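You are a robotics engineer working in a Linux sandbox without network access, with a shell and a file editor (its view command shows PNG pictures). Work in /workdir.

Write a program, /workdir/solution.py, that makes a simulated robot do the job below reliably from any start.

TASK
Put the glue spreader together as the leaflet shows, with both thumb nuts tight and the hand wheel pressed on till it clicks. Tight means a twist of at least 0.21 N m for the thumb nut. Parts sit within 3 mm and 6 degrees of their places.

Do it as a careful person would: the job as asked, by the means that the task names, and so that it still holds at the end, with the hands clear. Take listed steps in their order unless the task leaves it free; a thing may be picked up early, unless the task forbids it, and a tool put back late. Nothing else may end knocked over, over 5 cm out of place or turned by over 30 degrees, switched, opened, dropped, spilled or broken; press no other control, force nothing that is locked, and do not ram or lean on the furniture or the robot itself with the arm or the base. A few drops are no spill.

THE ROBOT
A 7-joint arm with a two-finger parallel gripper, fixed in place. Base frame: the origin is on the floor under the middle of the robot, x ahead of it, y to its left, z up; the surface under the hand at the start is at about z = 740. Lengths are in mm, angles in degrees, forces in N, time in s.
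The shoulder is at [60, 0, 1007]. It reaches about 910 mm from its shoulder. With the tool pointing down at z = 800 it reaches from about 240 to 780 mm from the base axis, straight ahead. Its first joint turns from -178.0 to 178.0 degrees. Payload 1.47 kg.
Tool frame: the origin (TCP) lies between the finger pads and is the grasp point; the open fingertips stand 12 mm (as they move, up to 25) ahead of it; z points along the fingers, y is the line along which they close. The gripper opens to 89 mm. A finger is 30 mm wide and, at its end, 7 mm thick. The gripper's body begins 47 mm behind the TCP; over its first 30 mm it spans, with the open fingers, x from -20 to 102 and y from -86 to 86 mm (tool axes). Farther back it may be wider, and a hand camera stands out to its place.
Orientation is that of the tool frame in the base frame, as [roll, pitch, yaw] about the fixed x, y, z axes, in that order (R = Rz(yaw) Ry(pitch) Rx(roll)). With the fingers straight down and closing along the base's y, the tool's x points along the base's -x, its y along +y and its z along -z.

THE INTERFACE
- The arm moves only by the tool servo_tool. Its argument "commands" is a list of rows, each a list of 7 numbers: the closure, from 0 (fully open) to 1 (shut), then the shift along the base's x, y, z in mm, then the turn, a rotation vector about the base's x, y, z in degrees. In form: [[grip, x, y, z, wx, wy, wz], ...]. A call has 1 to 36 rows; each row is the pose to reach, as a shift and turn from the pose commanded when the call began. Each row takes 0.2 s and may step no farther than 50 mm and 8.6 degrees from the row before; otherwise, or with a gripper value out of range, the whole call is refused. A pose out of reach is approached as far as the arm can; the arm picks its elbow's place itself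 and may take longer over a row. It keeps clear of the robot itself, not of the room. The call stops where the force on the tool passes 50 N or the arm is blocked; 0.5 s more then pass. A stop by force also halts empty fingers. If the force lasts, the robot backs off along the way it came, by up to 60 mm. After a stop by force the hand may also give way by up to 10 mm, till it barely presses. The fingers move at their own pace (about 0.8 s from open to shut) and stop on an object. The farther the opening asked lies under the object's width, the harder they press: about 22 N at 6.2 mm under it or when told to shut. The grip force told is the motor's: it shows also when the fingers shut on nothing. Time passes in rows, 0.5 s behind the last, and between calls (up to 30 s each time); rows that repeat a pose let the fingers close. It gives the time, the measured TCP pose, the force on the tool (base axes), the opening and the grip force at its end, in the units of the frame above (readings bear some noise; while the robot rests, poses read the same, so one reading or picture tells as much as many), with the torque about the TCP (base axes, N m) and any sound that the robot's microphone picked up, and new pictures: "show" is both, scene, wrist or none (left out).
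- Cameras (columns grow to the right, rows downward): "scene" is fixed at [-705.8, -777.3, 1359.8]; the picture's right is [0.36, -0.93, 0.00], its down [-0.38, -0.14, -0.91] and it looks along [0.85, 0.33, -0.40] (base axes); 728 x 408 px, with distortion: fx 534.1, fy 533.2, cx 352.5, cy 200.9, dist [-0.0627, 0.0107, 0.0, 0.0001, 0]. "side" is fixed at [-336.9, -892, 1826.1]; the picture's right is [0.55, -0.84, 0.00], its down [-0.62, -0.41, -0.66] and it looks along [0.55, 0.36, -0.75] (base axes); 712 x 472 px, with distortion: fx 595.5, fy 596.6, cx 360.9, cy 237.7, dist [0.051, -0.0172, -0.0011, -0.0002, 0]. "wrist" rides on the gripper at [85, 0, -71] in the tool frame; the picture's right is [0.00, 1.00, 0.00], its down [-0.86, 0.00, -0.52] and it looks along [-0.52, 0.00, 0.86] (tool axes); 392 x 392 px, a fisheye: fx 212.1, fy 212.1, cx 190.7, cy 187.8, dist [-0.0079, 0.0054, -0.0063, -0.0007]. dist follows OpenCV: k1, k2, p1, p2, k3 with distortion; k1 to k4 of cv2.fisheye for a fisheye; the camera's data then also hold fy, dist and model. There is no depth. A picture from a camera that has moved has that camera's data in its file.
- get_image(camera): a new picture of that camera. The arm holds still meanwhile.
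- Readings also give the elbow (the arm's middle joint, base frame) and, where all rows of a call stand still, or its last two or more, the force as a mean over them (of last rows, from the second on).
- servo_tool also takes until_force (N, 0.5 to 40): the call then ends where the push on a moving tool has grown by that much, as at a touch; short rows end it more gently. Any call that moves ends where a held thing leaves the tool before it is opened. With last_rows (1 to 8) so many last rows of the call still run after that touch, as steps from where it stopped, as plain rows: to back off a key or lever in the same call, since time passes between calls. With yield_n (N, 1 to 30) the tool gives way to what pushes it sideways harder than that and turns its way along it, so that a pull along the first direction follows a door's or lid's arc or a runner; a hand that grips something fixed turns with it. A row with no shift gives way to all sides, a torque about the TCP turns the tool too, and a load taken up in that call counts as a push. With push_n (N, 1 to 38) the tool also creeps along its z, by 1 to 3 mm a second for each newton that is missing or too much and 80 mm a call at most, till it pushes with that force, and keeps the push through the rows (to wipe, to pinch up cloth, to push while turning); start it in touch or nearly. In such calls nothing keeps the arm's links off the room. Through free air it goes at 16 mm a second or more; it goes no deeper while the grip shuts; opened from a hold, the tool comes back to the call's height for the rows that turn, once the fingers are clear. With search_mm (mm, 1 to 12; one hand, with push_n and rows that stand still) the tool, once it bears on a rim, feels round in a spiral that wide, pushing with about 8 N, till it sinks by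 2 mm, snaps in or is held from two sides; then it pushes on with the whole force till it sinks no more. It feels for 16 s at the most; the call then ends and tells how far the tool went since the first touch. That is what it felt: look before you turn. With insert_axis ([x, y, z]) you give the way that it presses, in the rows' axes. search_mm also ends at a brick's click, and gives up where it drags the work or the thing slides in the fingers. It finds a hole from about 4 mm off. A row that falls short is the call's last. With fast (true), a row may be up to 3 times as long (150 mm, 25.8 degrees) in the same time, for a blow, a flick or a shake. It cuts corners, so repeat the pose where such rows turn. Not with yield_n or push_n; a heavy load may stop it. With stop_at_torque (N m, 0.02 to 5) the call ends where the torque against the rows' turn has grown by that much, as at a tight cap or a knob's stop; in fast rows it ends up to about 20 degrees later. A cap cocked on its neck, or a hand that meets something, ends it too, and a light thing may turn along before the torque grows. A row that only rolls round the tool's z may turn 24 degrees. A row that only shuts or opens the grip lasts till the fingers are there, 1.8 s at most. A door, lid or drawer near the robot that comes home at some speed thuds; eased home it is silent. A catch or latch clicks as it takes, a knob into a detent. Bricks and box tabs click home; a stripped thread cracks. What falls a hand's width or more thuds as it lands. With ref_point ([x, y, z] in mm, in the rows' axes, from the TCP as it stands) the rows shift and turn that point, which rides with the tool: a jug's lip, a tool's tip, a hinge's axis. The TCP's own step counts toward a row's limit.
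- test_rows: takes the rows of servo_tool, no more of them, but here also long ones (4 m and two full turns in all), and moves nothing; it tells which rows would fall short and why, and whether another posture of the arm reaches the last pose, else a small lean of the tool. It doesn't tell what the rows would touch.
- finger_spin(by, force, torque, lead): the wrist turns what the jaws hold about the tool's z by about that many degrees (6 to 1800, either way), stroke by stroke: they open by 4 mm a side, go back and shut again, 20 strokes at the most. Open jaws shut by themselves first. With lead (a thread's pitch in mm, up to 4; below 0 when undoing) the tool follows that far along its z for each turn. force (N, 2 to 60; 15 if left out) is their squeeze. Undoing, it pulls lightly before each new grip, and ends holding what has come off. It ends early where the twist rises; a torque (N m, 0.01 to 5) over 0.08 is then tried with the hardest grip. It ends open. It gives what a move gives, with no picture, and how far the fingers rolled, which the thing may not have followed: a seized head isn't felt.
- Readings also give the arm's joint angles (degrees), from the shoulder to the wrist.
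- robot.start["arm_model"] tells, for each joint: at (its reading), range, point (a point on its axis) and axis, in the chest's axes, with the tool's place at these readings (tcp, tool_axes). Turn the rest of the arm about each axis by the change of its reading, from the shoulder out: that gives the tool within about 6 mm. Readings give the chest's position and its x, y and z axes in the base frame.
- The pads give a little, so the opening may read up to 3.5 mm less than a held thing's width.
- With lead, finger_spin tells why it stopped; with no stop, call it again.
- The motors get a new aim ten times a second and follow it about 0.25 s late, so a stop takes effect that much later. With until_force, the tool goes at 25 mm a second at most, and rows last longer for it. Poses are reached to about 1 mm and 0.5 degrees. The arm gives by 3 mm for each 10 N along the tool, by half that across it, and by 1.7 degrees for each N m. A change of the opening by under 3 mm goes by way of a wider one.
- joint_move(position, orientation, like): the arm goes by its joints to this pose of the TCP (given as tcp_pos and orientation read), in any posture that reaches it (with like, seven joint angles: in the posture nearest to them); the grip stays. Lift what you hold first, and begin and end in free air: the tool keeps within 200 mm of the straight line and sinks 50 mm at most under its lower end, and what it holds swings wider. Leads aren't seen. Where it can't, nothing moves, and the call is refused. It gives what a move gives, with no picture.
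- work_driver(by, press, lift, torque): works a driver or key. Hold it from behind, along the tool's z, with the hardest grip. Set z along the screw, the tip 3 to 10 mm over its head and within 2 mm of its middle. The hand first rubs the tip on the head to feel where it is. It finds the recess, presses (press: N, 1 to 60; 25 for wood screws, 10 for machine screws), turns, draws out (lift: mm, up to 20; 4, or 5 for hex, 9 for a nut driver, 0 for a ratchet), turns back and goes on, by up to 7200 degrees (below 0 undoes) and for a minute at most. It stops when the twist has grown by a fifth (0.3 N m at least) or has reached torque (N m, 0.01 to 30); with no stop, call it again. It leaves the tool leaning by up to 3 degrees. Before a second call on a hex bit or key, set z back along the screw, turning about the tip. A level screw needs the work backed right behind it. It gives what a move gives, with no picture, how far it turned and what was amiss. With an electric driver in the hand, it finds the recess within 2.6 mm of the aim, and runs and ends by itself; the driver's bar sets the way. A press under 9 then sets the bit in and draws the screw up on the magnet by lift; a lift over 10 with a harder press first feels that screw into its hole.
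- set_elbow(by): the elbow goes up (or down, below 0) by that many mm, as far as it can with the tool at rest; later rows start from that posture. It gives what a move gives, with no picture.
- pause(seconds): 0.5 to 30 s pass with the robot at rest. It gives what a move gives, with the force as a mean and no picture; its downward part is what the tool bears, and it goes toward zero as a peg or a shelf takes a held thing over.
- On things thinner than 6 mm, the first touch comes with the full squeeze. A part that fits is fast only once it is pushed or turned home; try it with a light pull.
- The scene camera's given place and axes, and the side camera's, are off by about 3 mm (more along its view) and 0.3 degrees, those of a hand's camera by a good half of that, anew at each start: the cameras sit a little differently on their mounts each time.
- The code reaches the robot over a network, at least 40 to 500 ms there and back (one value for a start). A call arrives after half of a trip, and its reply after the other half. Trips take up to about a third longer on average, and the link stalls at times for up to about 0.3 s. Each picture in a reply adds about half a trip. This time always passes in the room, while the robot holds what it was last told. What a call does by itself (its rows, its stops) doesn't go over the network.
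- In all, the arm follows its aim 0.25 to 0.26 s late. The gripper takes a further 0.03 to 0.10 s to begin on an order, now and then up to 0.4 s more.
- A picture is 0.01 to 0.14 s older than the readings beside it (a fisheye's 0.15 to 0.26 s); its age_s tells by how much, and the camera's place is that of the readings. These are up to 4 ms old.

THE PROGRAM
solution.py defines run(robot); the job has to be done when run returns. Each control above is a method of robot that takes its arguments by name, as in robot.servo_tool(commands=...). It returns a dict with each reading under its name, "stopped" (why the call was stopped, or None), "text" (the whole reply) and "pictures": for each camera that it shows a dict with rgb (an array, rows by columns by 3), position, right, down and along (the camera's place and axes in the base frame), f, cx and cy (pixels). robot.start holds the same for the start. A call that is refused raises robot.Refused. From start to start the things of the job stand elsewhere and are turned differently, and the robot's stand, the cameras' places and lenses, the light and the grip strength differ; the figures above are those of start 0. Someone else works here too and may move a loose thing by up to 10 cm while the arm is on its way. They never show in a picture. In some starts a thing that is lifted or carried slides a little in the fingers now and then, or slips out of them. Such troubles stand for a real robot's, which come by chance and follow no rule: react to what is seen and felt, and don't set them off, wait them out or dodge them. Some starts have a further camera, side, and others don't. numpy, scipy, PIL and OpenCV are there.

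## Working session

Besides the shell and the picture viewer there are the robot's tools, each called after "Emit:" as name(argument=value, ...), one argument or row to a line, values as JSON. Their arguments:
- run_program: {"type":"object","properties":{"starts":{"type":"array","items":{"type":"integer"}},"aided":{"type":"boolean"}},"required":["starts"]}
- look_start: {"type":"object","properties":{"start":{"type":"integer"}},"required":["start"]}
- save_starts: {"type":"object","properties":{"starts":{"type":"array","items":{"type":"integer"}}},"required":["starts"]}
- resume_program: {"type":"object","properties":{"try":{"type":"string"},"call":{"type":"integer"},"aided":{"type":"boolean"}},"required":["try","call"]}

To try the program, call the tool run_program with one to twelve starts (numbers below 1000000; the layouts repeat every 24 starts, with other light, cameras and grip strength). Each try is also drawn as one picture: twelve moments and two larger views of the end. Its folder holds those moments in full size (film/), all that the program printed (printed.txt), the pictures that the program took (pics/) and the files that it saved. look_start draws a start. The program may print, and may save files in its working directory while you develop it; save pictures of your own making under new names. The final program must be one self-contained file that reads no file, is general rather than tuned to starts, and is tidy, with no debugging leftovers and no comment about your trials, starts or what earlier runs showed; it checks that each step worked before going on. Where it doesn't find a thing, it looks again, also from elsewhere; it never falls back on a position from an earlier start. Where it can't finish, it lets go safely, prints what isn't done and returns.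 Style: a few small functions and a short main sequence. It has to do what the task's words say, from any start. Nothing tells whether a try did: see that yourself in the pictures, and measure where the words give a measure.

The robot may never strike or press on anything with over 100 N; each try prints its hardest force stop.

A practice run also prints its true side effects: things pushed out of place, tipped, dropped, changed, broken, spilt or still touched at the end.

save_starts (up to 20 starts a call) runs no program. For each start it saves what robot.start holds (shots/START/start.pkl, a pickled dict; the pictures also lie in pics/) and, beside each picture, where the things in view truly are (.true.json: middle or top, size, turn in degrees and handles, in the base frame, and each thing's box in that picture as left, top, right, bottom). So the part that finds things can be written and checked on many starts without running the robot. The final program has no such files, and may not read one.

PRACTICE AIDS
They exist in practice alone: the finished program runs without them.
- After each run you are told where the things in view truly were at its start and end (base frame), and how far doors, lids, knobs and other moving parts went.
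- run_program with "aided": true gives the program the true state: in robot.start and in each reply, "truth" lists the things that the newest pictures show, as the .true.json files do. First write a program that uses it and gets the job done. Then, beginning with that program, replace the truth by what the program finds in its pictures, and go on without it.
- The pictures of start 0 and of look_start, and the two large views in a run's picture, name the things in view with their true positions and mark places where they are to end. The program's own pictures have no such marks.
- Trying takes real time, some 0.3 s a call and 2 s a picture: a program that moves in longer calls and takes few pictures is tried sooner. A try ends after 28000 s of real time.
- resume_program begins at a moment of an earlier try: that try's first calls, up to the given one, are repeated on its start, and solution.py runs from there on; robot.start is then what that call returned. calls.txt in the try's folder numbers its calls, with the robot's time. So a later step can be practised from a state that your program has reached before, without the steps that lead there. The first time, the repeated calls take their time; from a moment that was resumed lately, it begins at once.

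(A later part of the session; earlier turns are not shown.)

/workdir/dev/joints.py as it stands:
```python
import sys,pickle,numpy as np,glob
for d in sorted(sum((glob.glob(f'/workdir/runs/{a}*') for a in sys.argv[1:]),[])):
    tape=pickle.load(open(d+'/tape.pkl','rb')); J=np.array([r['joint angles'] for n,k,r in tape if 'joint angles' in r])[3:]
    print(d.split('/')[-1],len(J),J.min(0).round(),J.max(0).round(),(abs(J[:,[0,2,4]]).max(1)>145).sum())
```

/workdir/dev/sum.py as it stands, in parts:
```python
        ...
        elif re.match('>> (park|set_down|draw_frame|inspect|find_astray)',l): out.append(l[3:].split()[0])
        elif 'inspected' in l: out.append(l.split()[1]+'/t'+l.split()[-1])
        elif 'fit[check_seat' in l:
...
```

Emit:
run_program(
  starts=[25,28,32,45,40,30,31,38,41,44,46,47],
  aided=true,
)

```text
start 25: the program ran to its end; ended at 1077 s after 309 calls; force stops 0; side effects: none; picture: runs/019_start25/film.png
truly, at the start (base frame, mm): spreader frame middle [576.0, 243.0, 819.0], turned 30.0 degrees; glue pan middle [271.0, 388.0, 756.0], turned 106.0 degrees; brass bearing middle [352.0, 279.0, 749.0], turned -76.0 degrees; tall bearing middle [316.0, 605.0, 765.0], turned 156.0 degrees; brass bearing middle [466.0, 346.0, 749.0], turned -160.0 degrees; tall bearing middle [369.0, 449.0, 765.0], turned -85.0 degrees; grooved roller middle [725.0, -43.0, 779.0], turned -136.0 degrees; rubber roller middle [774.0, 22.0, 779.0], turned -136.0 degrees; top bridge middle [617.0, 580.0, 755.0], turned -158.0 degrees; thumb nut middle [428.0, 528.0, 748.0], turned -152.0 degrees; thumb nut middle [390.0, 700.0, 748.0], turned 51.0 degrees; hand wheel middle [833.0, 81.0, 787.0], turned 152.0 degrees
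truly, at the end (base frame, mm): spreader frame middle [534.0, 222.0, 819.0], turned 31.0 degrees; glue pan middle [525.0, 238.0, 769.0], turned -149.0 degrees; brass bearing middle [602.0, 284.0, 789.0], turned -149.0 degrees; tall bearing middle [447.0, 191.0, 823.0], turned 31.0 degrees; brass bearing middle [447.0, 191.0, 789.0], turned -149.0 degrees; tall bearing middle [602.0, 284.0, 823.0], turned -149.0 degrees; grooved roller middle [534.0, 243.0, 798.0], turned -59.0 degrees; rubber roller middle [524.0, 238.0, 848.0], turned -59.0 degrees; top bridge middle [525.0, 237.0, 870.0], turned -149.0 degrees; thumb nut middle [589.0, 306.0, 894.0], turned 150.0 degrees; thumb nut middle [461.0, 170.0, 894.0], turned -22.0 degrees; hand wheel middle [634.0, 303.0, 798.0], turned -59.0 degrees
The glue spreader is put together.

start 28: the program ran to its end; ended at 1301 s after 380 calls; force stops 0; side effects: none; picture: runs/019_start28/film.png
truly, at the start (base frame, mm): spreader frame middle [403.0, 42.0, 819.0], turned -178.0 degrees; glue pan middle [391.0, 420.0, 756.0], turned -91.0 degrees; brass bearing middle [401.0, 214.0, 749.0], turned 92.0 degrees; tall bearing middle [634.0, 142.0, 765.0], turned -130.0 degrees; brass bearing middle [611.0, 343.0, 749.0], turned 81.0 degrees; tall bearing middle [645.0, 219.0, 765.0], turned 124.0 degrees; grooved roller middle [415.0, -297.0, 779.0], turned -147.0 degrees; rubber roller middle [475.0, -243.0, 779.0], turned -147.0 degrees; top bridge middle [774.0, 303.0, 755.0], turned -97.0 degrees; thumb nut middle [609.0, 412.0, 748.0], turned -26.0 degrees; thumb nut middle [533.0, 405.0, 748.0], turned 56.0 degrees; hand wheel middle [545.0, -196.0, 787.0], turned 141.0 degrees
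truly, at the end (base frame, mm): spreader frame middle [403.0, 42.0, 819.0], turned -178.0 degrees; glue pan middle [404.0, 23.0, 769.0], turned -178.0 degrees; brass bearing middle [314.0, 20.0, 789.0], turned -178.0 degrees; tall bearing middle [314.0, 19.0, 823.0], turned 3.0 degrees; brass bearing middle [494.0, 27.0, 789.0], turned 2.0 degrees; tall bearing middle [494.0, 27.0, 823.0], turned -178.0 degrees; grooved roller middle [393.0, 23.0, 798.0], turned 92.0 degrees; rubber roller middle [405.0, 23.0, 848.0], turned -88.0 degrees; top bridge middle [405.0, 23.0, 870.0], turned 2.0 degrees; thumb nut middle [493.0, 51.0, 894.0], turned -59.0 degrees; thumb nut middle [315.0, -5.0, 894.0], turned -19.0 degrees; hand wheel middle [276.0, 18.0, 798.0], turned -88.0 degrees
Setback: the tall bearing slipped out of the fingers.
Setback: it found no way there; nothing moved.
The glue spreader is put together.

start 32: the program ran to its end; ended at 1839 s after 501 calls; force stops 0; side effects: none; picture: runs/019_start32/film.png
truly, at the start (base frame, mm): spreader frame middle [680.0, 36.0, 819.0], turned -5.0 degrees; glue pan middle [710.0, 198.0, 756.0], turned -173.0 degrees; brass bearing middle [253.0, 234.0, 749.0], turned -69.0 degrees; tall bearing middle [326.0, 350.0, 765.0], turned 37.0 degrees; brass bearing middle [517.0, 454.0, 749.0], turned -132.0 degrees; tall bearing middle [524.0, 173.0, 765.0], turned 45.0 degrees; grooved roller middle [450.0, -263.0, 779.0], turned -173.0 degrees; rubber roller middle [528.0, -242.0, 779.0], turned -173.0 degrees; top bridge middle [620.0, 392.0, 755.0], turned -83.0 degrees; thumb nut middle [608.0, 235.0, 748.0], turned 139.0 degrees; thumb nut middle [414.0, 419.0, 748.0], turned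 104.0 degrees; hand wheel middle [612.0, -231.0, 787.0], turned 114.0 degrees; draining rack middle [532.0, -241.0, 771.0], turned -83.0 degrees
truly, at the end (base frame, mm): spreader frame middle [566.0, 49.0, 819.0], turned -2.0 degrees; glue pan middle [566.0, 69.0, 769.0], turned -2.0 degrees; brass bearing middle [657.0, 66.0, 789.0], turned 178.0 degrees; tall bearing middle [656.0, 66.0, 823.0], turned -1.0 degrees; brass bearing middle [476.0, 71.0, 789.0], turned -2.0 degrees; tall bearing middle [476.0, 71.0, 823.0], turned 178.0 degrees; grooved roller middle [577.0, 68.0, 798.0], turned -91.0 degrees; rubber roller middle [567.0, 68.0, 848.0], turned -92.0 degrees; top bridge middle [567.0, 68.0, 870.0], turned 178.0 degrees; thumb nut middle [475.0, 46.0, 894.0], turned 120.0 degrees; thumb nut middle [657.0, 90.0, 894.0], turned 45.0 degrees; hand wheel middle [694.0, 65.0, 798.0], turned 89.0 degrees; draining rack middle [533.0, -241.0, 771.0], turned -83.0 degrees
Setback: the pan slipped out of the fingers.
Setback: the tall bearing slipped out of the fingers.
Setback: the thumb nut slipped out of the fingers.
The glue spreader is put together.

start 45: the program ran to its end; ended at 1219 s after 333 calls; force stops 0; side effects: none; picture: runs/019_start45/film.png
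truly, at the start (base frame, mm): spreader frame middle [590.0, -326.0, 819.0], turned 155.0 degrees; glue pan middle [574.0, -103.0, 756.0], turned -97.0 degrees; brass bearing middle [663.0, -66.0, 749.0], turned 35.0 degrees; tall bearing middle [742.0, -26.0, 765.0], turned 92.0 degrees; brass bearing middle [463.0, -136.0, 749.0], turned -87.0 degrees; tall bearing middle [692.0, -147.0, 765.0], turned -150.0 degrees; grooved roller middle [434.0, -604.0, 779.0], turned 157.0 degrees; rubber roller middle [512.0, -624.0, 779.0], turned 157.0 degrees; top bridge middle [521.0, 175.0, 755.0], turned -37.0 degrees; thumb nut middle [560.0, 13.0, 748.0], turned 15.0 degrees; thumb nut middle [332.0, -282.0, 748.0], turned 19.0 degrees; hand wheel middle [590.0, -656.0, 787.0], turned 85.0 degrees
truly, at the end (base frame, mm): spreader frame middle [555.0, -311.0, 819.0], turned 153.0 degrees; glue pan middle [546.0, -329.0, 769.0], turned -27.0 degrees; brass bearing middle [627.0, -369.0, 789.0], turned -27.0 degrees; tall bearing middle [627.0, -369.0, 823.0], turned -27.0 degrees; brass bearing middle [466.0, -288.0, 789.0], turned -26.0 degrees; tall bearing middle [466.0, -288.0, 823.0], turned 153.0 degrees; grooved roller middle [536.0, -324.0, 798.0], turned 63.0 degrees; rubber roller middle [545.0, -328.0, 848.0], turned -117.0 degrees; top bridge middle [545.0, -329.0, 870.0], turned -27.0 degrees; thumb nut middle [638.0, -347.0, 894.0], turned -44.0 degrees; thumb nut middle [455.0, -310.0, 894.0], turned -12.0 degrees; hand wheel middle [432.0, -271.0, 798.0], turned 63.0 degrees
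The glue spreader is put together.

start 40: the program ran to its end; ended at 1594 s after 513 calls; force stops 0; side effects: none; picture: runs/019_start40/film.png
truly, at the start (base frame, mm): spreader frame middle [408.0, -496.0, 819.0], turned 132.0 degrees; glue pan middle [305.0, -208.0, 756.0], turned 72.0 degrees; brass bearing middle [669.0, -220.0, 749.0], turned -93.0 degrees; tall bearing middle [757.0, -176.0, 765.0], turned 132.0 degrees; brass bearing middle [299.0, -374.0, 749.0], turned -39.0 degrees; tall bearing middle [543.0, -457.0, 765.0], turned 146.0 degrees; grooved roller middle [133.0, -668.0, 779.0], turned 161.0 degrees; rubber roller middle [213.0, -683.0, 779.0], turned 161.0 degrees; top bridge middle [683.0, -399.0, 755.0], turned 85.0 degrees; thumb nut middle [410.0, -289.0, 748.0], turned 168.0 degrees; thumb nut middle [561.0, -263.0, 748.0], turned -86.0 degrees; hand wheel middle [293.0, -711.0, 787.0], turned 88.0 degrees; draining rack middle [217.0, -685.0, 771.0], turned -109.0 degrees
truly, at the end (base frame, mm): spreader frame middle [393.0, -480.0, 819.0], turned 131.0 degrees; glue pan middle [379.0, -493.0, 769.0], turned 131.0 degrees; brass bearing middle [437.0, -561.0, 789.0], turned 131.0 degrees; tall bearing middle [437.0, -561.0, 823.0], turned 131.0 degrees; brass bearing middle [319.0, -424.0, 789.0], turned -49.0 degrees; tall bearing middle [319.0, -425.0, 823.0], turned -49.0 degrees; grooved roller middle [371.0, -484.0, 798.0], turned 41.0 degrees; rubber roller middle [378.0, -493.0, 848.0], turned -139.0 degrees; top bridge middle [379.0, -493.0, 870.0], turned 131.0 degrees; thumb nut middle [301.0, -441.0, 894.0], turned 106.0 degrees; thumb nut middle [456.0, -545.0, 894.0], turned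 -146.0 degrees; hand wheel middle [295.0, -396.0, 798.0], turned 41.0 degrees; draining rack middle [219.0, -686.0, 771.0], turned -109.0 degrees
Setback: it found no way there; nothing moved.
Setback: the bridge slipped out of the fingers.
Setback: the bridge slipped out of the fingers.
The glue spreader is put together.

start 30: the program ran to its end; ended at 1006 s after 273 calls; force stops 0; side effects: none; picture: runs/019_start30/film.png
truly, at the start (base frame, mm): spreader frame middle [548.0, 109.0, 819.0], turned 2.0 degrees; glue pan middle [323.0, 290.0, 756.0], turned -48.0 degrees; brass bearing middle [375.0, 514.0, 749.0], turned 98.0 degrees; tall bearing middle [808.0, 300.0, 765.0], turned 94.0 degrees; brass bearing middle [505.0, 295.0, 749.0], turned -52.0 degrees; tall bearing middle [440.0, 509.0, 765.0], turned -52.0 degrees; grooved roller middle [587.0, -214.0, 779.0], turned -147.0 degrees; rubber roller middle [647.0, -161.0, 779.0], turned -147.0 degrees; top bridge middle [568.0, 407.0, 755.0], turned -173.0 degrees; thumb nut middle [407.0, 577.0, 748.0], turned 109.0 degrees; thumb nut middle [645.0, 558.0, 748.0], turned 125.0 degrees; hand wheel middle [718.0, -115.0, 787.0], turned 140.0 degrees
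truly, at the end (base frame, mm): spreader frame middle [548.0, 109.0, 819.0], turned 2.0 degrees; glue pan middle [548.0, 128.0, 769.0], turned 2.0 degrees; brass bearing middle [457.0, 125.0, 789.0], turned -178.0 degrees; tall bearing middle [457.0, 125.0, 823.0], turned 2.0 degrees; brass bearing middle [637.0, 130.0, 789.0], turned -179.0 degrees; tall bearing middle [637.0, 130.0, 823.0], turned 1.0 degrees; grooved roller middle [558.0, 127.0, 798.0], turned -88.0 degrees; rubber roller middle [547.0, 127.0, 848.0], turned -89.0 degrees; top bridge middle [547.0, 127.0, 870.0], turned -179.0 degrees; thumb nut middle [636.0, 155.0, 894.0], turned 46.0 degrees; thumb nut middle [458.0, 100.0, 894.0], turned 11.0 degrees; hand wheel middle [675.0, 131.0, 798.0], turned 92.0 degrees; draining rack middle [651.0, -159.0, 771.0], turned -57.0 degrees
The glue spreader is put together.

start 31: the program ran to its end; ended at 1541 s after 477 calls; force stops 0; side effects: none; picture: runs/019_start31/film.png
truly, at the start (base frame, mm): spreader frame middle [394.0, 114.0, 819.0], turned -16.0 degrees; glue pan middle [651.0, 152.0, 756.0], turned -168.0 degrees; brass bearing middle [559.0, 566.0, 749.0], turned -164.0 degrees; tall bearing middle [391.0, 256.0, 765.0], turned 116.0 degrees; brass bearing middle [709.0, 538.0, 749.0], turned -118.0 degrees; tall bearing middle [381.0, 350.0, 765.0], turned 13.0 degrees; grooved roller middle [506.0, -210.0, 779.0], turned 154.0 degrees; rubber roller middle [584.0, -233.0, 779.0], turned 154.0 degrees; top bridge middle [760.0, 403.0, 755.0], turned 177.0 degrees; thumb nut middle [458.0, 258.0, 748.0], turned 111.0 degrees; thumb nut middle [497.0, 411.0, 748.0], turned -63.0 degrees; hand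 wheel middle [660.0, -269.0, 787.0], turned 82.0 degrees
truly, at the end (base frame, mm): spreader frame middle [401.0, 112.0, 819.0], turned -16.0 degrees; glue pan middle [406.0, 131.0, 769.0], turned -17.0 degrees; brass bearing middle [493.0, 105.0, 789.0], turned 164.0 degrees; tall bearing middle [493.0, 105.0, 823.0], turned 164.0 degrees; brass bearing middle [320.0, 156.0, 789.0], turned -16.0 degrees; tall bearing middle [320.0, 156.0, 823.0], turned -16.0 degrees; grooved roller middle [417.0, 128.0, 798.0], turned -106.0 degrees; rubber roller middle [407.0, 131.0, 848.0], turned 74.0 degrees; top bridge middle [406.0, 130.0, 870.0], turned 164.0 degrees; thumb nut middle [500.0, 129.0, 894.0], turned 66.0 degrees; thumb nut middle [313.0, 132.0, 894.0], turned -107.0 degrees; hand wheel middle [529.0, 95.0, 798.0], turned 74.0 degrees; draining rack middle [587.0, -235.0, 771.0], turned -116.0 degrees
Setback: the pan slipped out of the fingers.
Setback: the fingers did not get hold of the brass bearing.
The glue spreader is put together.

start 38: the program ran to its end; ended at 1085 s after 334 calls; force stops 0; side effects: none; picture: runs/019_start38/film.png
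truly, at the start (base frame, mm): spreader frame middle [529.0, 84.0, 819.0], turned 99.0 degrees; glue pan middle [721.0, -9.0, 756.0], turned -6.0 degrees; brass bearing middle [553.0, 267.0, 749.0], turned 141.0 degrees; tall bearing middle [335.0, 228.0, 765.0], turned -95.0 degrees; brass bearing middle [393.0, 80.0, 749.0], turned 26.0 degrees; tall bearing middle [800.0, 215.0, 765.0], turned -166.0 degrees; grooved roller middle [514.0, -288.0, 779.0], turned -154.0 degrees; rubber roller middle [580.0, -242.0, 779.0], turned -154.0 degrees; top bridge middle [618.0, 430.0, 755.0], turned -8.0 degrees; thumb nut middle [464.0, 512.0, 748.0], turned 31.0 degrees; thumb nut middle [699.0, 271.0, 748.0], turned 36.0 degrees; hand wheel middle [656.0, -205.0, 787.0], turned 133.0 degrees; draining rack middle [584.0, -240.0, 771.0], turned -64.0 degrees
truly, at the end (base frame, mm): spreader frame middle [529.0, 84.0, 819.0], turned 99.0 degrees; glue pan middle [509.0, 80.0, 769.0], turned -81.0 degrees; brass bearing middle [524.0, -8.0, 789.0], turned 99.0 degrees; tall bearing middle [495.0, 170.0, 823.0], turned -80.0 degrees; brass bearing middle [495.0, 170.0, 789.0], turned 99.0 degrees; tall bearing middle [524.0, -9.0, 823.0], turned -81.0 degrees; grooved roller middle [508.0, 92.0, 798.0], turned 9.0 degrees; rubber roller middle [510.0, 81.0, 848.0], turned 9.0 degrees; top bridge middle [510.0, 80.0, 870.0], turned 99.0 degrees; thumb nut middle [470.0, 165.0, 894.0], turned -35.0 degrees; thumb nut middle [549.0, -4.0, 894.0], turned 6.0 degrees; hand wheel middle [490.0, 207.0, 798.0], turned -171.0 degrees
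The glue spreader is put together.

start 41: the program ran to its end; ended at 1256 s after 373 calls; force stops 0; side effects: none; picture: runs/019_start41/film.png
truly, at the start (base frame, mm): spreader frame middle [547.0, 120.0, 819.0], turned 87.0 degrees; glue pan middle [666.0, 536.0, 756.0], turned -6.0 degrees; brass bearing middle [361.0, 256.0, 749.0], turned -90.0 degrees; tall bearing middle [505.0, 542.0, 765.0], turned -155.0 degrees; brass bearing middle [555.0, 454.0, 749.0], turned -122.0 degrees; tall bearing middle [368.0, 75.0, 765.0], turned 20.0 degrees; grooved roller middle [509.0, -172.0, 779.0], turned 149.0 degrees; rubber roller middle [583.0, -202.0, 779.0], turned 149.0 degrees; top bridge middle [722.0, 272.0, 755.0], turned -106.0 degrees; thumb nut middle [423.0, 407.0, 748.0], turned -24.0 degrees; thumb nut middle [574.0, 285.0, 748.0], turned 66.0 degrees; hand wheel middle [656.0, -245.0, 787.0], turned 77.0 degrees; draining rack middle [587.0, -204.0, 771.0], turned -121.0 degrees
truly, at the end (base frame, mm): spreader frame middle [547.0, 120.0, 819.0], turned 87.0 degrees; glue pan middle [528.0, 121.0, 769.0], turned -93.0 degrees; brass bearing middle [533.0, 211.0, 789.0], turned -93.0 degrees; tall bearing middle [523.0, 30.0, 823.0], turned 87.0 degrees; brass bearing middle [522.0, 30.0, 789.0], turned -93.0 degrees; tall bearing middle [533.0, 211.0, 823.0], turned 87.0 degrees; grooved roller middle [528.0, 132.0, 798.0], turned -3.0 degrees; rubber roller middle [528.0, 121.0, 848.0], turned 177.0 degrees; top bridge middle [529.0, 121.0, 870.0], turned -93.0 degrees; thumb nut middle [508.0, 212.0, 894.0], turned -85.0 degrees; thumb nut middle [548.0, 29.0, 894.0], turned -4.0 degrees; hand wheel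 middle [535.0, 248.0, 798.0], turned 177.0 degrees
Setback: the tall bearing slipped out of the fingers.
The glue spreader is put together.

start 44: the program ran to its end; ended at 1273 s after 326 calls; force stops 0; side effects: none; picture: runs/019_start44/film.png
truly, at the start (base frame, mm): spreader frame middle [472.0, 22.0, 819.0], turned 180.0 degrees; glue pan middle [499.0, 367.0, 756.0], turned -56.0 degrees; brass bearing middle [636.0, 316.0, 749.0], turned 72.0 degrees; tall bearing middle [638.0, 379.0, 765.0], turned 168.0 degrees; brass bearing middle [698.0, 435.0, 749.0], turned 97.0 degrees; tall bearing middle [538.0, 206.0, 765.0], turned 46.0 degrees; grooved roller middle [627.0, -231.0, 779.0], turned 148.0 degrees; rubber roller middle [702.0, -263.0, 779.0], turned 148.0 degrees; top bridge middle [663.0, 169.0, 755.0], turned 84.0 degrees; thumb nut middle [392.0, 195.0, 748.0], turned 108.0 degrees; thumb nut middle [409.0, 486.0, 748.0], turned 78.0 degrees; hand wheel middle [774.0, -307.0, 787.0], turned 76.0 degrees
truly, at the end (base frame, mm): spreader frame middle [472.0, 23.0, 819.0], turned 180.0 degrees; glue pan middle [472.0, 3.0, 769.0], turned 180.0 degrees; brass bearing middle [381.0, 4.0, 789.0], turned 180.0 degrees; tall bearing middle [562.0, 4.0, 823.0], turned 180.0 degrees; brass bearing middle [562.0, 3.0, 789.0], turned 180.0 degrees; tall bearing middle [382.0, 4.0, 823.0], turned 180.0 degrees; grooved roller middle [461.0, 4.0, 798.0], turned 90.0 degrees; rubber roller middle [471.0, 4.0, 848.0], turned 90.0 degrees; top bridge middle [473.0, 4.0, 870.0], turned 0.0 degrees; thumb nut middle [382.0, -21.0, 894.0], turned 78.0 degrees; thumb nut middle [562.0, 28.0, 894.0], turned 11.0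 degrees; hand wheel middle [344.0, 5.0, 798.0], turned 90.0 degrees
Setback: the pan is not where it was.
The glue spreader is put together.

start 46: the program ran to its end; ended at 1012 s after 275 calls; force stops 0; side effects: none; picture: runs/019_start46/film.png
truly, at the start (base frame, mm): spreader frame middle [612.0, 14.0, 819.0], turned -85.0 degrees; glue pan middle [561.0, 256.0, 756.0], turned -76.0 degrees; brass bearing middle [346.0, 227.0, 749.0], turned -33.0 degrees; tall bearing middle [747.0, 84.0, 765.0], turned -135.0 degrees; brass bearing middle [412.0, 88.0, 749.0], turned -107.0 degrees; tall bearing middle [575.0, 432.0, 765.0], turned -69.0 degrees; grooved roller middle [447.0, -276.0, 779.0], turned 179.0 degrees; rubber roller middle [527.0, -265.0, 779.0], turned 179.0 degrees; top bridge middle [736.0, 336.0, 755.0], turned 118.0 degrees; thumb nut middle [442.0, 297.0, 748.0], turned -13.0 degrees; thumb nut middle [455.0, 240.0, 748.0], turned -168.0 degrees; hand wheel middle [611.0, -265.0, 787.0], turned 107.0 degrees
truly, at the end (base frame, mm): spreader frame middle [612.0, 14.0, 819.0], turned -85.0 degrees; glue pan middle [631.0, 16.0, 769.0], turned -85.0 degrees; brass bearing middle [622.0, 106.0, 789.0], turned -85.0 degrees; tall bearing middle [623.0, 106.0, 823.0], turned -85.0 degrees; brass bearing middle [639.0, -74.0, 789.0], turned -85.0 degrees; tall bearing middle [639.0, -74.0, 823.0], turned -85.0 degrees; grooved roller middle [632.0, 5.0, 798.0], turned -175.0 degrees; rubber roller middle [631.0, 16.0, 848.0], turned -175.0 degrees; top bridge middle [630.0, 17.0, 870.0], turned 95.0 degrees; thumb nut middle [597.0, 103.0, 894.0], turned -77.0 degrees; thumb nut middle [664.0,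 -71.0, 894.0], turned 135.0 degrees; hand wheel middle [643.0, -111.0, 798.0], turned 5.0 degrees; draining rack middle [532.0, -265.0, 771.0], turned -91.0 degrees
The glue spreader is put together.

start 47: the program ran to its end; ended at 991 s after 296 calls; force stops 0; side effects: none; picture: runs/019_start47/film.png
truly, at the start (base frame, mm): spreader frame middle [529.0, -313.0, 819.0], turned -133.0 degrees; glue pan middle [635.0, -496.0, 756.0], turned -35.0 degrees; brass bearing middle [726.0, -25.0, 749.0], turned 83.0 degrees; tall bearing middle [776.0, -55.0, 765.0], turned 84.0 degrees; brass bearing middle [634.0, -193.0, 749.0], turned -87.0 degrees; tall bearing middle [471.0, -148.0, 765.0], turned 120.0 degrees; grooved roller middle [153.0, -460.0, 779.0], turned 150.0 degrees; rubber roller middle [229.0, -489.0, 779.0], turned 150.0 degrees; top bridge middle [808.0, -270.0, 755.0], turned -147.0 degrees; thumb nut middle [600.0, -110.0, 748.0], turned 41.0 degrees; thumb nut middle [768.0, -143.0, 748.0], turned -118.0 degrees; hand wheel middle [302.0, -530.0, 787.0], turned 78.0 degrees; draining rack middle [232.0, -491.0, 771.0], turned -120.0 degrees
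truly, at the end (base frame, mm): spreader frame middle [529.0, -313.0, 819.0], turned -133.0 degrees; glue pan middle [544.0, -326.0, 769.0], turned 47.0 degrees; brass bearing middle [604.0, -260.0, 789.0], turned 47.0 degrees; tall bearing middle [605.0, -260.0, 823.0], turned 47.0 degrees; brass bearing middle [482.0, -392.0, 789.0], turned -133.0 degrees; tall bearing middle [482.0, -392.0, 823.0], turned 47.0 degrees; grooved roller middle [535.0, -334.0, 798.0], turned 137.0 degrees; rubber roller middle [542.0, -327.0, 848.0], turned -43.0 degrees; top bridge middle [543.0, -327.0, 870.0], turned -133.0 degrees; thumb nut middle [500.0, -409.0, 894.0], turned -14.0 degrees; thumb nut middle [586.0, -243.0, 894.0], turned -155.0 degrees; hand wheel middle [456.0, -419.0, 798.0], turned -43.0 degrees; draining rack middle [232.0, -491.0, 771.0], turned -120.0 degrees
The glue spreader is put together.
```

```bash
cd /workdir && cp solution.py old/solution_019_dev.py && sed -i "s/elif 'inspected' in l: out.append(l.split()\[1\]+'\/t'+l.split()\[-1\])/elif 'inspected' in l: out.append('t'+l.split()[-1])/" dev/sum.py && python3 dev/sum.py 019; python3 dev/joints.py 019; grep -c " joint " runs/019*/log.txt | tr '\n' ' '
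```

```text
019_start25 draw_frame | pan 0 (.80 1.6) | bras 0 (.78 0.8) | bras 0 (.60 1.2) | groo 0 (.67 1.1) | tall 0 (.79 1.8) | tall 0 (.83 0.8) | rubb 0 (.72 0.8) | brid 0 (.88 1.3) | thum 1 T (.52 1.1) | thum 1 T (.58 0.3) | hand 0 *snap
019_start28 | pan <x-0.0 z1.4 r0> 0 (.64 1.0) | bras 1 (.65 0.7) | bras <x-0.2 z-1.2 r0> 0 (.74 0.0) | groo 0 (.59 1.5) | tall *thud 
    !! the tall bearing slipped out of the fingers find_astray inspect t0 | tall 3 (.69 1.8) | tall 0 (.68 0.3) | rubb 0 (.61 0.9) | brid 1 (.86 0.8) | thum 1 T (.51 0.5) | thum 2 T (.45 1.5) | hand set_down | hand 2
019_start30 | pan 0 (.62 1.2) | bras 0 (.74 0.7) | bras 0 (.66 0.7) | groo 0 (.57 1.0) | tall 0 (.64 0.7) | tall <x-0.9 z2.1 r0> 0 (.80 1.6) | rubb 0 (.59 0.7) | brid 0 (.90 0.6) | thum 1 T (.50 0.7) | thum 1 T (.58 0.6) | hand 0 *snap
019_start31 draw_frame draw_frame | pan 
    !! the pan slipped out of the fingers find_astray inspect t0 | pan <x-0.6 z1.4 r-0> 3 (.76 1.1) | bras 0 (.71 0.5) | bras park 
    !! the fingers did not get hold of the brass bearing find_astray inspect t0 | bras park set_down 0 (.59 0.3) | groo 0 (.61 1.0) | tall 0 (.75 1.0) | tall 2 (.62 1.4) | rubb 0 (.60 0.6) | brid 0 (.84 1.2) | thum 1 T (.58 0.6) | thum 1 T (.52 0.4) | hand 0 *snap
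019_start32 draw_frame draw_frame | pan *thud 
    !! the pan slipped out of the fingers find_astray inspect t0 | pan <x0.0 z1.8 r-0> 0 (.71 1.1) | bras 1 (.59 1.0) | bras <x-0.2 z-1.0 r0> 1 (.69 0.3) | groo 0 (.55 0.3) | tall 
    !! the tall bearing slipped out of the fingers find_astray inspect t0 | tall 2 (.66 0.6) | tall 0 (.61 0.7) | rubb <x0.0 z-1.3 r0> 0 (.57 0.8) | brid 0 (.91 0.7) | thum 
    !! the thumb nut slipped out of the fingers find_astray inspect t0 | thum 1 T (.45 0.6) | thum 1 T (.55 0.6) | hand 0 *snap
019_start38 | pan <x-0.0 z1.4 r0> 0 (.55 1.7) | bras <x-0.2 z-1.3 r0> 0 (.69 0.5) | bras <x-0.6 z2.3 r0> 3 (.72 0.7) | groo <x0.3 z-1.8 r0> 7 <x-0.3 z2.6 r-0> 0 (.66 0.7) | tall 1 (.76 0.3) | tall park set_down <x0.0 z2.5 r0> 1 (.73 1.2) | rubb <x0.0 z1.9 r0> 0 (.66 1.0) | brid 0 (.81 0.5) | thum 1 T (.58 0.8) | thum 1 T (.56 0.4) | hand 0 *snap
019_start40 draw_frame | pan 0 (.63 0.5) | bras park set_down set_down | bras <x0.4 z3.2 r-0> 0 (.66 0.4) | bras 0 (.47 1.2) | groo 3 (.58 0.5) | tall 0 (.75 1.3) | tall <x-0.2 z1.3 r0> 0 (.73 1.1) | rubb 0 (.60 0.7) | brid *thud 
    !! the bridge slipped out of the fingers find_astray inspect t0 | brid 
    !! the bridge slipped out of the fingers find_astray inspect t0 | brid 0 (.84 0.5) | thum 2 T (.51 1.0) | thum 3 T (.57 1.6) | hand park set_down 3
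019_start41 | pan park set_down 0 (.57 1.4) | bras 1 (.51 1.1) | bras 0 (.59 0.7) | groo 0 (.57 1.2) | tall <x0.0 z2.8 r0> 1 (.68 0.6) | tall 
    !! the tall bearing slipped out of the fingers find_astray inspect t90 | tall park set_down <x-0.0 z-1.3 r-0> 1 (.67 1.0) | rubb 0 (.61 0.6) | brid 0 (.82 1.1) | thum <x0.0 z-1.1 r0> 1 T (.65 0.5) | thum 1 T (.54 0.3) | hand 0 *snap
019_start44 | pan 
    !! the pan is not where it was find_astray inspect t0 | pan 0 (.71 1.3) | bras 1 (.53 0.9) | bras <x-0.3 z1.1 r-0> 0 (.63 0.3) | groo 0 (.55 0.8) | tall 1 (.61 1.2) | tall 0 (.73 1.0) | rubb 0 (.60 1.3) | brid 0 (.91 0.5) | thum 1 T (.57 0.6) | thum 1 T (.50 0.7) | hand <x0.3 z-1.1 r0> 0 *snap
019_start45 draw_frame | pan <x-0.0 z1.5 r0> 1 (.78 1.8) | bras 0 (.70 0.9) | bras 0 (.89 0.4) | groo 0 (.59 1.0) | tall 0 (.78 1.2) | tall 1 (.84 1.4) | rubb 0 (.66 0.9) | brid 0 (.88 1.2) | thum 1 T (.55 0.3) | thum 1 T (.51 0.5) | hand park set_down 1 *snap
019_start46 | pan <x0.0 z1.4 r0> 0 (.72 1.3) | bras 1 (.73 0.8) | bras 0 (.53 0.6) | groo 0 (.65 1.4) | tall 1 (.66 0.7) | tall 2 (.47 1.1) | rubb 0 (.65 0.4) | brid 0 (.77 0.3) | thum 1 T (.63 0.5) | thum 1 T (.59 0.3) | hand 0 *snap
019_start47 | pan <x-0.5 z1.2 r0> 0 (.71 1.5) | bras <x-0.0 z-1.4 r0> 0 (.78 1.4) | bras 0 (.59 0.5) | groo 0 (.61 1.2) | tall 0 (.58 1.1) | tall 0 (.70 1.1) | rubb 6 <x0.0 z4.7 r0> 0 (.64 1.1) | brid 0 (.69 0.7) | thum 1 T (.58 0.8) | thum 1 T (.52 0.2) | hand 0 *snap
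019_start25 241 [-146.  -58.  -22.   41.  -60.   21. -149.] [ 59.  71. 148. 144.  58.  98. 166.] 8
019_start28 294 [ -85.  -60. -140.   42.  -59.   19. -167.] [129. 114. 107. 180.  54. 104. 166.] 0
019_start30 216 [ -17.  -28.  -29.   41.  -28.   21. -163.] [ 54.  71.  36. 140.  22.  94. 174.] 0
019_start31 364 [ -92.  -43.  -28.   40.  -93.   -0. -135.] [ 50.  81. 109. 160.  43.  98. 168.] 0
019_start32 374 [ -68.  -43. -135.   40. -122.   12. -168.] [155.  57.  77. 168. 112.  94. 163.] 2
019_start38 274 [ -23.  -27.  -23.   41.  -22.   12. -130.] [ 39.  64.  36. 153.  16.  92. 150.] 0
019_start40 398 [-162.  -52. -152.   38.  -40.  -12. -162.] [ 90.  73. 108. 159.  73.  96. 176.] 24
019_start41 296 [ -37.  -31.  -55.   42. -109.    8. -131.] [ 72.  64.  66. 160.  35. 114. 151.] 0
019_start44 253 [-102.  -68.  -60.   40.  -74.  -29. -130.] [ 52.  73. 119. 176.  48.  94. 160.] 0
019_start45 263 [-143.  -30. -119.   39.  -32.   13. -147.] [ 76.  75. 112. 144.  72.  97. 176.] 0
019_start46 218 [ -45.  -36.  -28.   40.  -52.   11. -126.] [ 25.  66.  55. 164.  24.  90. 161.] 0
019_start47 238 [ -47.  -28.  -47.   41.  -18.   21. -130.] [  8.  69.   8. 139.  33.  95. 169.] 0
runs/019_start25/log.txt:3 runs/019_start28/log.txt:4 runs/019_start30/log.txt:2 runs/019_start31/log.txt:4 runs/019_start32/log.txt:6 runs/019_start38/log.txt:2 runs/019_start40/log.txt:5 runs/019_start41/log.txt:3 runs/019_start44/log.txt:3 runs/019_start45/log.txt:2 runs/019_start46/log.txt:2 runs/019_start47/log.txt:2 
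```

```bash
cd /workdir && tail -45 runs/019_start28/log.txt | cut -c1-260; echo ------; grep -n -B12 -A8 "get_clear" runs/019_start40/log.txt | sed -n 22,62p | cut -c1-260; echo -----; tail -22 runs/019_start40/log.txt | cut -c1-260
```

```text
   tall bearing FITTED [313.7  19.7 823. ] 2.4 tilt 0
   tall bearing FITTED [494.1  27.3 823. ] 2.4 tilt 0
   rubber roller FITTED [403.9  23.5 848. ] 2.4 tilt 180
   bridge FITTED [403.9  23.5 870.5] 2.4 tilt 0
   thumb nut FITTED [314.8  -5.3 894. ] -177.6 tilt 0
   thumb nut FITTED [493.1  52.3 894. ] -177.6 tilt 0
>> make_room
<< make_room 28.7s
>> do_step hand wheel
  plan[fetch] tool [10.3   0.   17.46] z [-0.13  0.   -0.99] w 56 c2.3 [ 33. 474. 785.  -1.  -7.  10.] [  7. 213. 813. -30.   5. 177.]
>> pick hand wheel
   #354 t=1241 servo 25r g0.00 d[66.3, 204.6, 1.7]  -> [463.9, 259.1, 951.2] F [0.2, 0.0, 0.1] w 88.9
   #355 picture
  refit hand wheel score 0.45 moved [ 2.02 -0.37 -0.  ] 2.5 at [453.77 249.31 768.  ]
   #356 t=1242 servo 1r g0.24 d[0.0, 0.0, 0.0]  -> [463.6, 258.8, 951.7] F [-0.7, -0.3, -0.5] w 67.9 mean force: [-0.03, -0.19, -0.22]
   #357 t=1248 servo 28r g0.24 d[1.3, 1.7, -121.6] {'until_force': 8} -> [465.1, 260.6, 829.3] F [-0.6, 0.5, 0.0] w 67.9
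   #358 picture
  refit hand wheel score 0.43 moved [-0.56 -0.22 -0.  ] 0.4 at [453.53 248.75 768.  ]
   #359 t=1252 servo 12r g0.24 d[-4.4, -4.6, -44.5] {'until_force': 8} -> [460.6, 255.8, 785.4] F [-0.5, 0.6, 0.2] w 67.9
   #360 t=1253 servo 1r g1.00 d[0.0, 0.0, 0.0]  -> [460.6, 255.7, 785.4] F [0.7, 0.2, -0.1] w 52.1 mean force: [0.09, -0.05, 0.03]
   #361 t=1256 servo 9r g1.00 d[0.0, 0.0, 25.0] {'until_force': 20} -> [461.2, 256.6, 811.1] F [1.2, 0.2, -0.1] w 52.1
>> insert hand wheel
   #362 t=1259 servo 11r g1.00 d[0.4, 0.5, 159.9]  -> [459.9, 258.0, 970.1] F [-0.1, 0.8, -0.3] w 52.1
   #363 t=1264 servo 22r g1.00 d[-212.2, -231.2, -2.3]  -> [248.8, 25.2, 968.1] F [0.7, 0.3, -1.0] w 52.1
   #364 picture
  held hand wheel match0 0.30 best 0.30(0) shift [ 0.05 -0.    0.41] turn [0. 0. 0.]
   #365 t=1272 servo 34r g1.00 d[-0.0, 0.3, -154.7] {'until_force': 6} -> [248.6, 25.7, 813.3] F [-0.1, 0.0, -0.3] w 52.1
>> feel_in 12 5
   #366 t=1273 servo 5r g1.00 d[0.0, 0.0, 0.0]  -> [248.7, 25.9, 813.5] F [0.6, -0.4, -0.5] w 52.1 mean force: [-0.11, -0.16, -0.36]
   #367 t=1274 servo 1r g1.00 d[0.0, 0.0, 0.0]  -> [248.7, 25.8, 813.5] F [-0.3, -0.5, -0.7] w 52.1
   #368 t=1276 servo 21r g1.00 d[23.0, 1.0, -0.0] {'until_force': 5} -> [255.6, 27.1, 813.8] F [-0.8, -0.6, 0.7] w 52.1 stopped in row 9: TOUCH
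   #369 t=1278 servo 5r g1.00 d[1.5, 0.1, 0.0]  -> [256.4, 27.2, 814.0] F [-0.5, -0.6, 4.5] w 52.1 mean force: [-0.87, -0.04, 3.29]
   #370 t=1279 servo 1r g1.00 d[-3.9, -0.3, 0.9]  -> [253.2, 26.3, 813.7] F [-0.2, -1.8, -0.8] w 52.1
   #371 t=1283 servo 18r g1.00 d[18.6, 0.8, 0.1] {'until_force': 5} -> [269.2, 27.4, 814.7] F [-0.2, 0.7, 1.6] w 51.5 heard: snap stopped in row 17: TOUCH
>> press_on
>> release
   #372 t=1284 servo 1r g0.28 d[0.0, 0.0, 0.0]  -> [268.9, 26.5, 814.7] F [-0.5, -0.7, -0.8] w 63.9 mean force: [0.21, 0.59, 0.43]
   #373 t=1287 servo 13r g0.28 d[-7.0, 21.7, 39.0] {'until_force': 8} -> [261.8, 48.4, 853.1] F [0.0, -0.4, -0.7] w 63.9
>> get_clear
   #374 t=1288 servo 1r g0.28 d[0.0, 0.0, 0.0]  -> [261.9, 48.4, 853.0] F [0.2, 0.5, 0.2] w 63.9 mean force: [0.05, 0.24, 0.15]
   #375 t=1291 servo 12r g0.28 d[-6.9, 21.9, 38.4] {'until_force': 12} -> [255.9, 70.4, 892.0] F [-0.1, -0.2, 0.6] w 63.9
   #376 t=1295 servo 17r g0.28 d[0.6, 0.0, 65.1] {'until_force': 12} -> [256.5, 71.2, 956.7] F [0.5, -0.7, 0.5] w 63.9
   #377 t=1296 servo 5r g0.28 d[0.5, 0.7, 75.0]  -> [256.5, 70.8, 1032.1] F [-0.8, 0.1, 0.7] w 63.9
   #378 t=1300 joint   -> [464.6, 146.0, 1030.4] F [-0.3, 0.7, 0.9] w 63.9
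   #379 t=1301 servo 1r g0.00 d[0.0, 0.0, 0.0]  -> [463.9, 146.3, 1030.3] F [0.4, 0.2, -0.2] w 89.0 mean force: [-0.1, 0.23, -0.07]
------
159-   #88 t=222 servo 7r g1.00 d[0.1, -0.7, 75.2]  -> [50.0, -474.0, 1030.3] F [0.0, 0.0, -1.2] w 34.2
160:>> get_clear
161-   #89 t=223 servo 1r g1.00 d[-0.1, -0.4, -0.5] {'until_force': 20} -> [49.0, -474.1, 1031.0] F [0.1, -0.4, -0.7] w 34.2
162->> set_down
163-  plan[set_down] tool [-2.66  0.   30.9 ] z [ 0.13  0.   -0.99] w 34 c1.0 [-91. 473. 771.  -0.  -7.   1.]
164-   #90 t=226 servo 7r g1.00 d[0.2, 1.4, -74.5]  -> [49.6, -472.3, 955.8] F [0.7, 0.6, -1.3] w 34.2
165-   #91 t=233 servo 36r g1.00 d[0.1, -0.1, -168.5] {'until_force': 5} -> [49.4, -471.7, 788.0] F [0.7, 0.7, -0.9] w 34.2
166-   #92 t=234 servo 1r g1.00 d[0.1, -0.1, -1.6] {'until_force': 5} -> [49.6, -472.6, 785.9] F [0.4, 0.1, -1.3] w 34.2
167-   #93 t=237 servo 17r g1.00 d[0.1, -0.0, -18.0] {'until_force': 3} -> [49.3, -472.4, 773.6] F [-0.2, 0.9, 1.2] w 34.2 stopped in row 14: TOUCH
168->> release
--
430-   #263 picture
431-  refit bridge score 0.69 moved [ 0.32  0.18 -0.  ] 0.1 at [ 682.47 -398.86  740.  ]
432-   #264 t=661 servo 1r g0.61 d[0.0, 0.0, 0.0]  -> [671.6, -374.3, 954.5] F [0.3, 0.0, 0.4] w 34.8 mean force: [-0.11, -0.01, 0.12]
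433-   #265 t=668 servo 29r g0.61 d[12.6, -7.6, -124.7] {'until_force': 8} -> [683.9, -381.8, 828.4] F [-0.6, 0.3, 0.4] w 34.8
434-   #266 picture
435-  refit bridge score 0.71 moved [-0.14  0.74  0.  ] 0.1 at [ 681.72 -398.94  740.  ]
436-   #267 t=671 servo 13r g0.61 d[-1.8, -11.7, -43.4] {'until_force': 8} -> [681.4, -395.0, 783.7] F [0.1, 0.3, 0.3] w 34.8
437-   #268 t=672 servo 1r g1.00 d[0.0, 0.0, 0.0]  -> [681.2, -395.3, 784.2] F [-0.7, -0.2, 1.4] w 23.8 mean force: [-0.44, -0.35, 0.54]
438-   #269 t=675 servo 9r g1.00 d[0.0, 0.0, 25.0] {'until_force': 20} -> [681.6, -394.1, 810.6] F [0.3, -0.2, -2.4] w 23.8
439->> insert bridge
440-   #270 t=678 servo 12r g1.00 d[-19.7, 12.4, 159.7]  -> [661.9, -382.7, 964.9] F [0.4, 1.0, 0.4] w 0.0 heard: thud stopped in row 12: the held thing left the tool; the commanded pose is now the measured one
441-!! TROUBLE the bridge slipped out of the fingers
442:>> get_clear
443-   #271 t=679 servo 1r g0.65 d[0.0, 0.0, 0.0]  -> [662.0, -382.6, 965.0] F [0.2, 0.7, 0.3] w 30.8 mean force: [-0.17, 0.05, -0.02]
444-   #272 t=681 servo 6r g0.65 d[-70.2, 44.8, 0.1]  -> [592.3, -338.2, 964.0] F [-0.3, 0.0, -0.2] w 30.8
445-   #273 t=683 servo 7r g0.65 d[-109.8, 69.8, 63.2]  -> [482.1, -268.1, 1028.3] F [0.0, 0.2, -0.3] w 30.8
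446-   #274 t=685 joint   -> [422.3, -230.1, 1030.1] F [0.0, -0.7, 0.0] w 30.8
447-   #275 t=686 servo 1r g0.00 d[0.0, 0.0, 0.0]  -> [422.9, -230.6, 1030.0] F [-0.2, -0.1, 0.7] w 88.4 mean force: [-0.13, 0.07, 0.08]
448->> survey
449-   #276 t=689 servo 13r g0.00 d[-312.0, -196.4, -10.0]  -> [110.9, -426.8, 1019.4] F [0.3, -0.5, -0.2] w 88.4
450-   #277 picture
--
527-   #321 t=830 servo 22r g0.00 d[-11.2, -18.8, -5.8]  -> [594.2, -335.5, 951.7] F [-0.5, -1.0, -0.3] w 88.4
528-   #322 t=832 servo 5r g0.00 d[59.9, -37.6, 0.0]  -> [654.1, -373.0, 953.7] F [0.4, -0.4, -0.8] w 88.4
529-   #323 picture
530-  refit bridge score 0.69 moved [-1.46 -0.2  -0.  ] 0.1 at [ 671.43 -390.79  740.  ]
531-   #324 t=833 servo 1r g0.61 d[0.0, 0.0, 0.0]  -> [653.5, -373.5, 953.7] F [0.3, -0.1, 0.0] w 35.3 mean force: [0.05, 0.02, 0.07]
532-   #325 t=840 servo 29r g0.61 d[18.9, -10.2, -125.8] {'until_force': 8} -> [672.4, -380.4, 826.2] F [-0.8, 0.4, 0.8] w 35.3
533-   #326 picture
534-  refit bridge score 0.74 moved [ 1.23 -1.7  -0.  ] -0.0 at [ 669.57 -391.77  740.  ]
-----
>> feel_in 12 5
   #496 t=1564 servo 5r g1.00 d[0.0, 0.0, 0.0]  -> [284.4, -378.9, 815.6] F [0.8, -0.4, 0.0] w 51.6 mean force: [0.14, 0.18, -0.08]
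   #497 t=1564 servo 1r g1.00 d[0.0, -0.1, 0.0]  -> [284.1, -380.0, 815.2] F [-1.1, 0.3, -1.2] w 51.6
   #498 t=1566 servo 21r g1.00 d[15.1, -17.3, 0.1] {'until_force': 5} -> [288.7, -383.6, 816.0] F [0.4, -0.6, 0.6] w 51.6 stopped in row 7: TOUCH
   #499 t=1568 servo 5r g1.00 d[1.0, -1.1, 0.0]  -> [288.3, -383.6, 815.9] F [0.1, 0.9, 1.3] w 51.6 mean force: [-0.52, 2.33, 1.19]
   #500 t=1569 servo 1r g1.00 d[-2.1, 3.1, 0.5]  -> [287.7, -380.8, 814.8] F [0.0, 0.7, -0.6] w 51.6
   #501 t=1570 servo 18r g1.00 d[12.6, -14.9, 0.2] {'until_force': 5} -> [288.0, -382.5, 814.4] F [0.2, 1.1, 0.0] w 51.6 stopped in row 6: TOUCH
   #502 t=1572 servo 5r g1.00 d[1.0, -1.1, 0.0]  -> [288.8, -383.8, 816.0] F [-2.6, 2.6, 2.0] w 51.6 mean force: [-2.19, 2.02, 2.36]
   #503 t=1573 servo 1r g1.00 d[-2.8, 2.8, 0.9]  -> [286.7, -381.0, 816.1] F [-0.7, -0.8, -0.9] w 51.6
   #504 t=1577 servo 19r g1.00 d[13.4, -15.7, 0.1] {'until_force': 5} -> [298.0, -395.2, 816.4] F [1.0, -2.3, 0.6] w 51.6 heard: snap stopped in row 18: TOUCH
>> press_on
>> release
   #505 t=1578 servo 1r g0.28 d[0.0, 0.0, 0.0]  -> [298.1, -394.7, 816.2] F [-1.2, 0.3, 0.6] w 63.5 mean force: [0.06, -0.52, 0.31]
   #506 t=1581 servo 12r g0.28 d[1.8, 9.7, 43.4] {'until_force': 8} -> [299.9, -385.4, 861.1] F [-0.7, -0.1, -0.6] w 63.5
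<< do_step 10.0s
>> get_clear
   #507 t=1582 servo 1r g0.28 d[0.0, 0.0, 0.0]  -> [300.1, -385.3, 860.9] F [0.1, -0.5, -0.1] w 63.5 mean force: [0.14, -0.27, -0.2]
   #508 t=1585 servo 13r g0.28 d[2.0, 9.4, 44.5] {'until_force': 12} -> [300.8, -374.9, 904.9] F [0.7, -0.6, -1.0] w 63.5
   #509 t=1588 servo 13r g0.28 d[-1.1, 0.8, 49.5] {'until_force': 12} -> [300.9, -375.5, 954.7] F [0.1, -0.5, 0.0] w 63.5
   #510 t=1590 servo 5r g0.28 d[0.1, -0.5, 74.9]  -> [301.1, -375.4, 1029.3] F [0.2, -0.1, 0.4] w 63.5
   #511 t=1593 joint   -> [292.5, -361.4, 1029.6] F [0.7, 0.0, -0.6] w 63.5
   #512 t=1594 servo 1r g0.00 d[0.0, 0.0, 0.0]  -> [292.5, -361.4, 1029.7] F [0.2, -0.1, 0.0] w 88.8 mean force: [-0.14, -0.3, -0.25]
```

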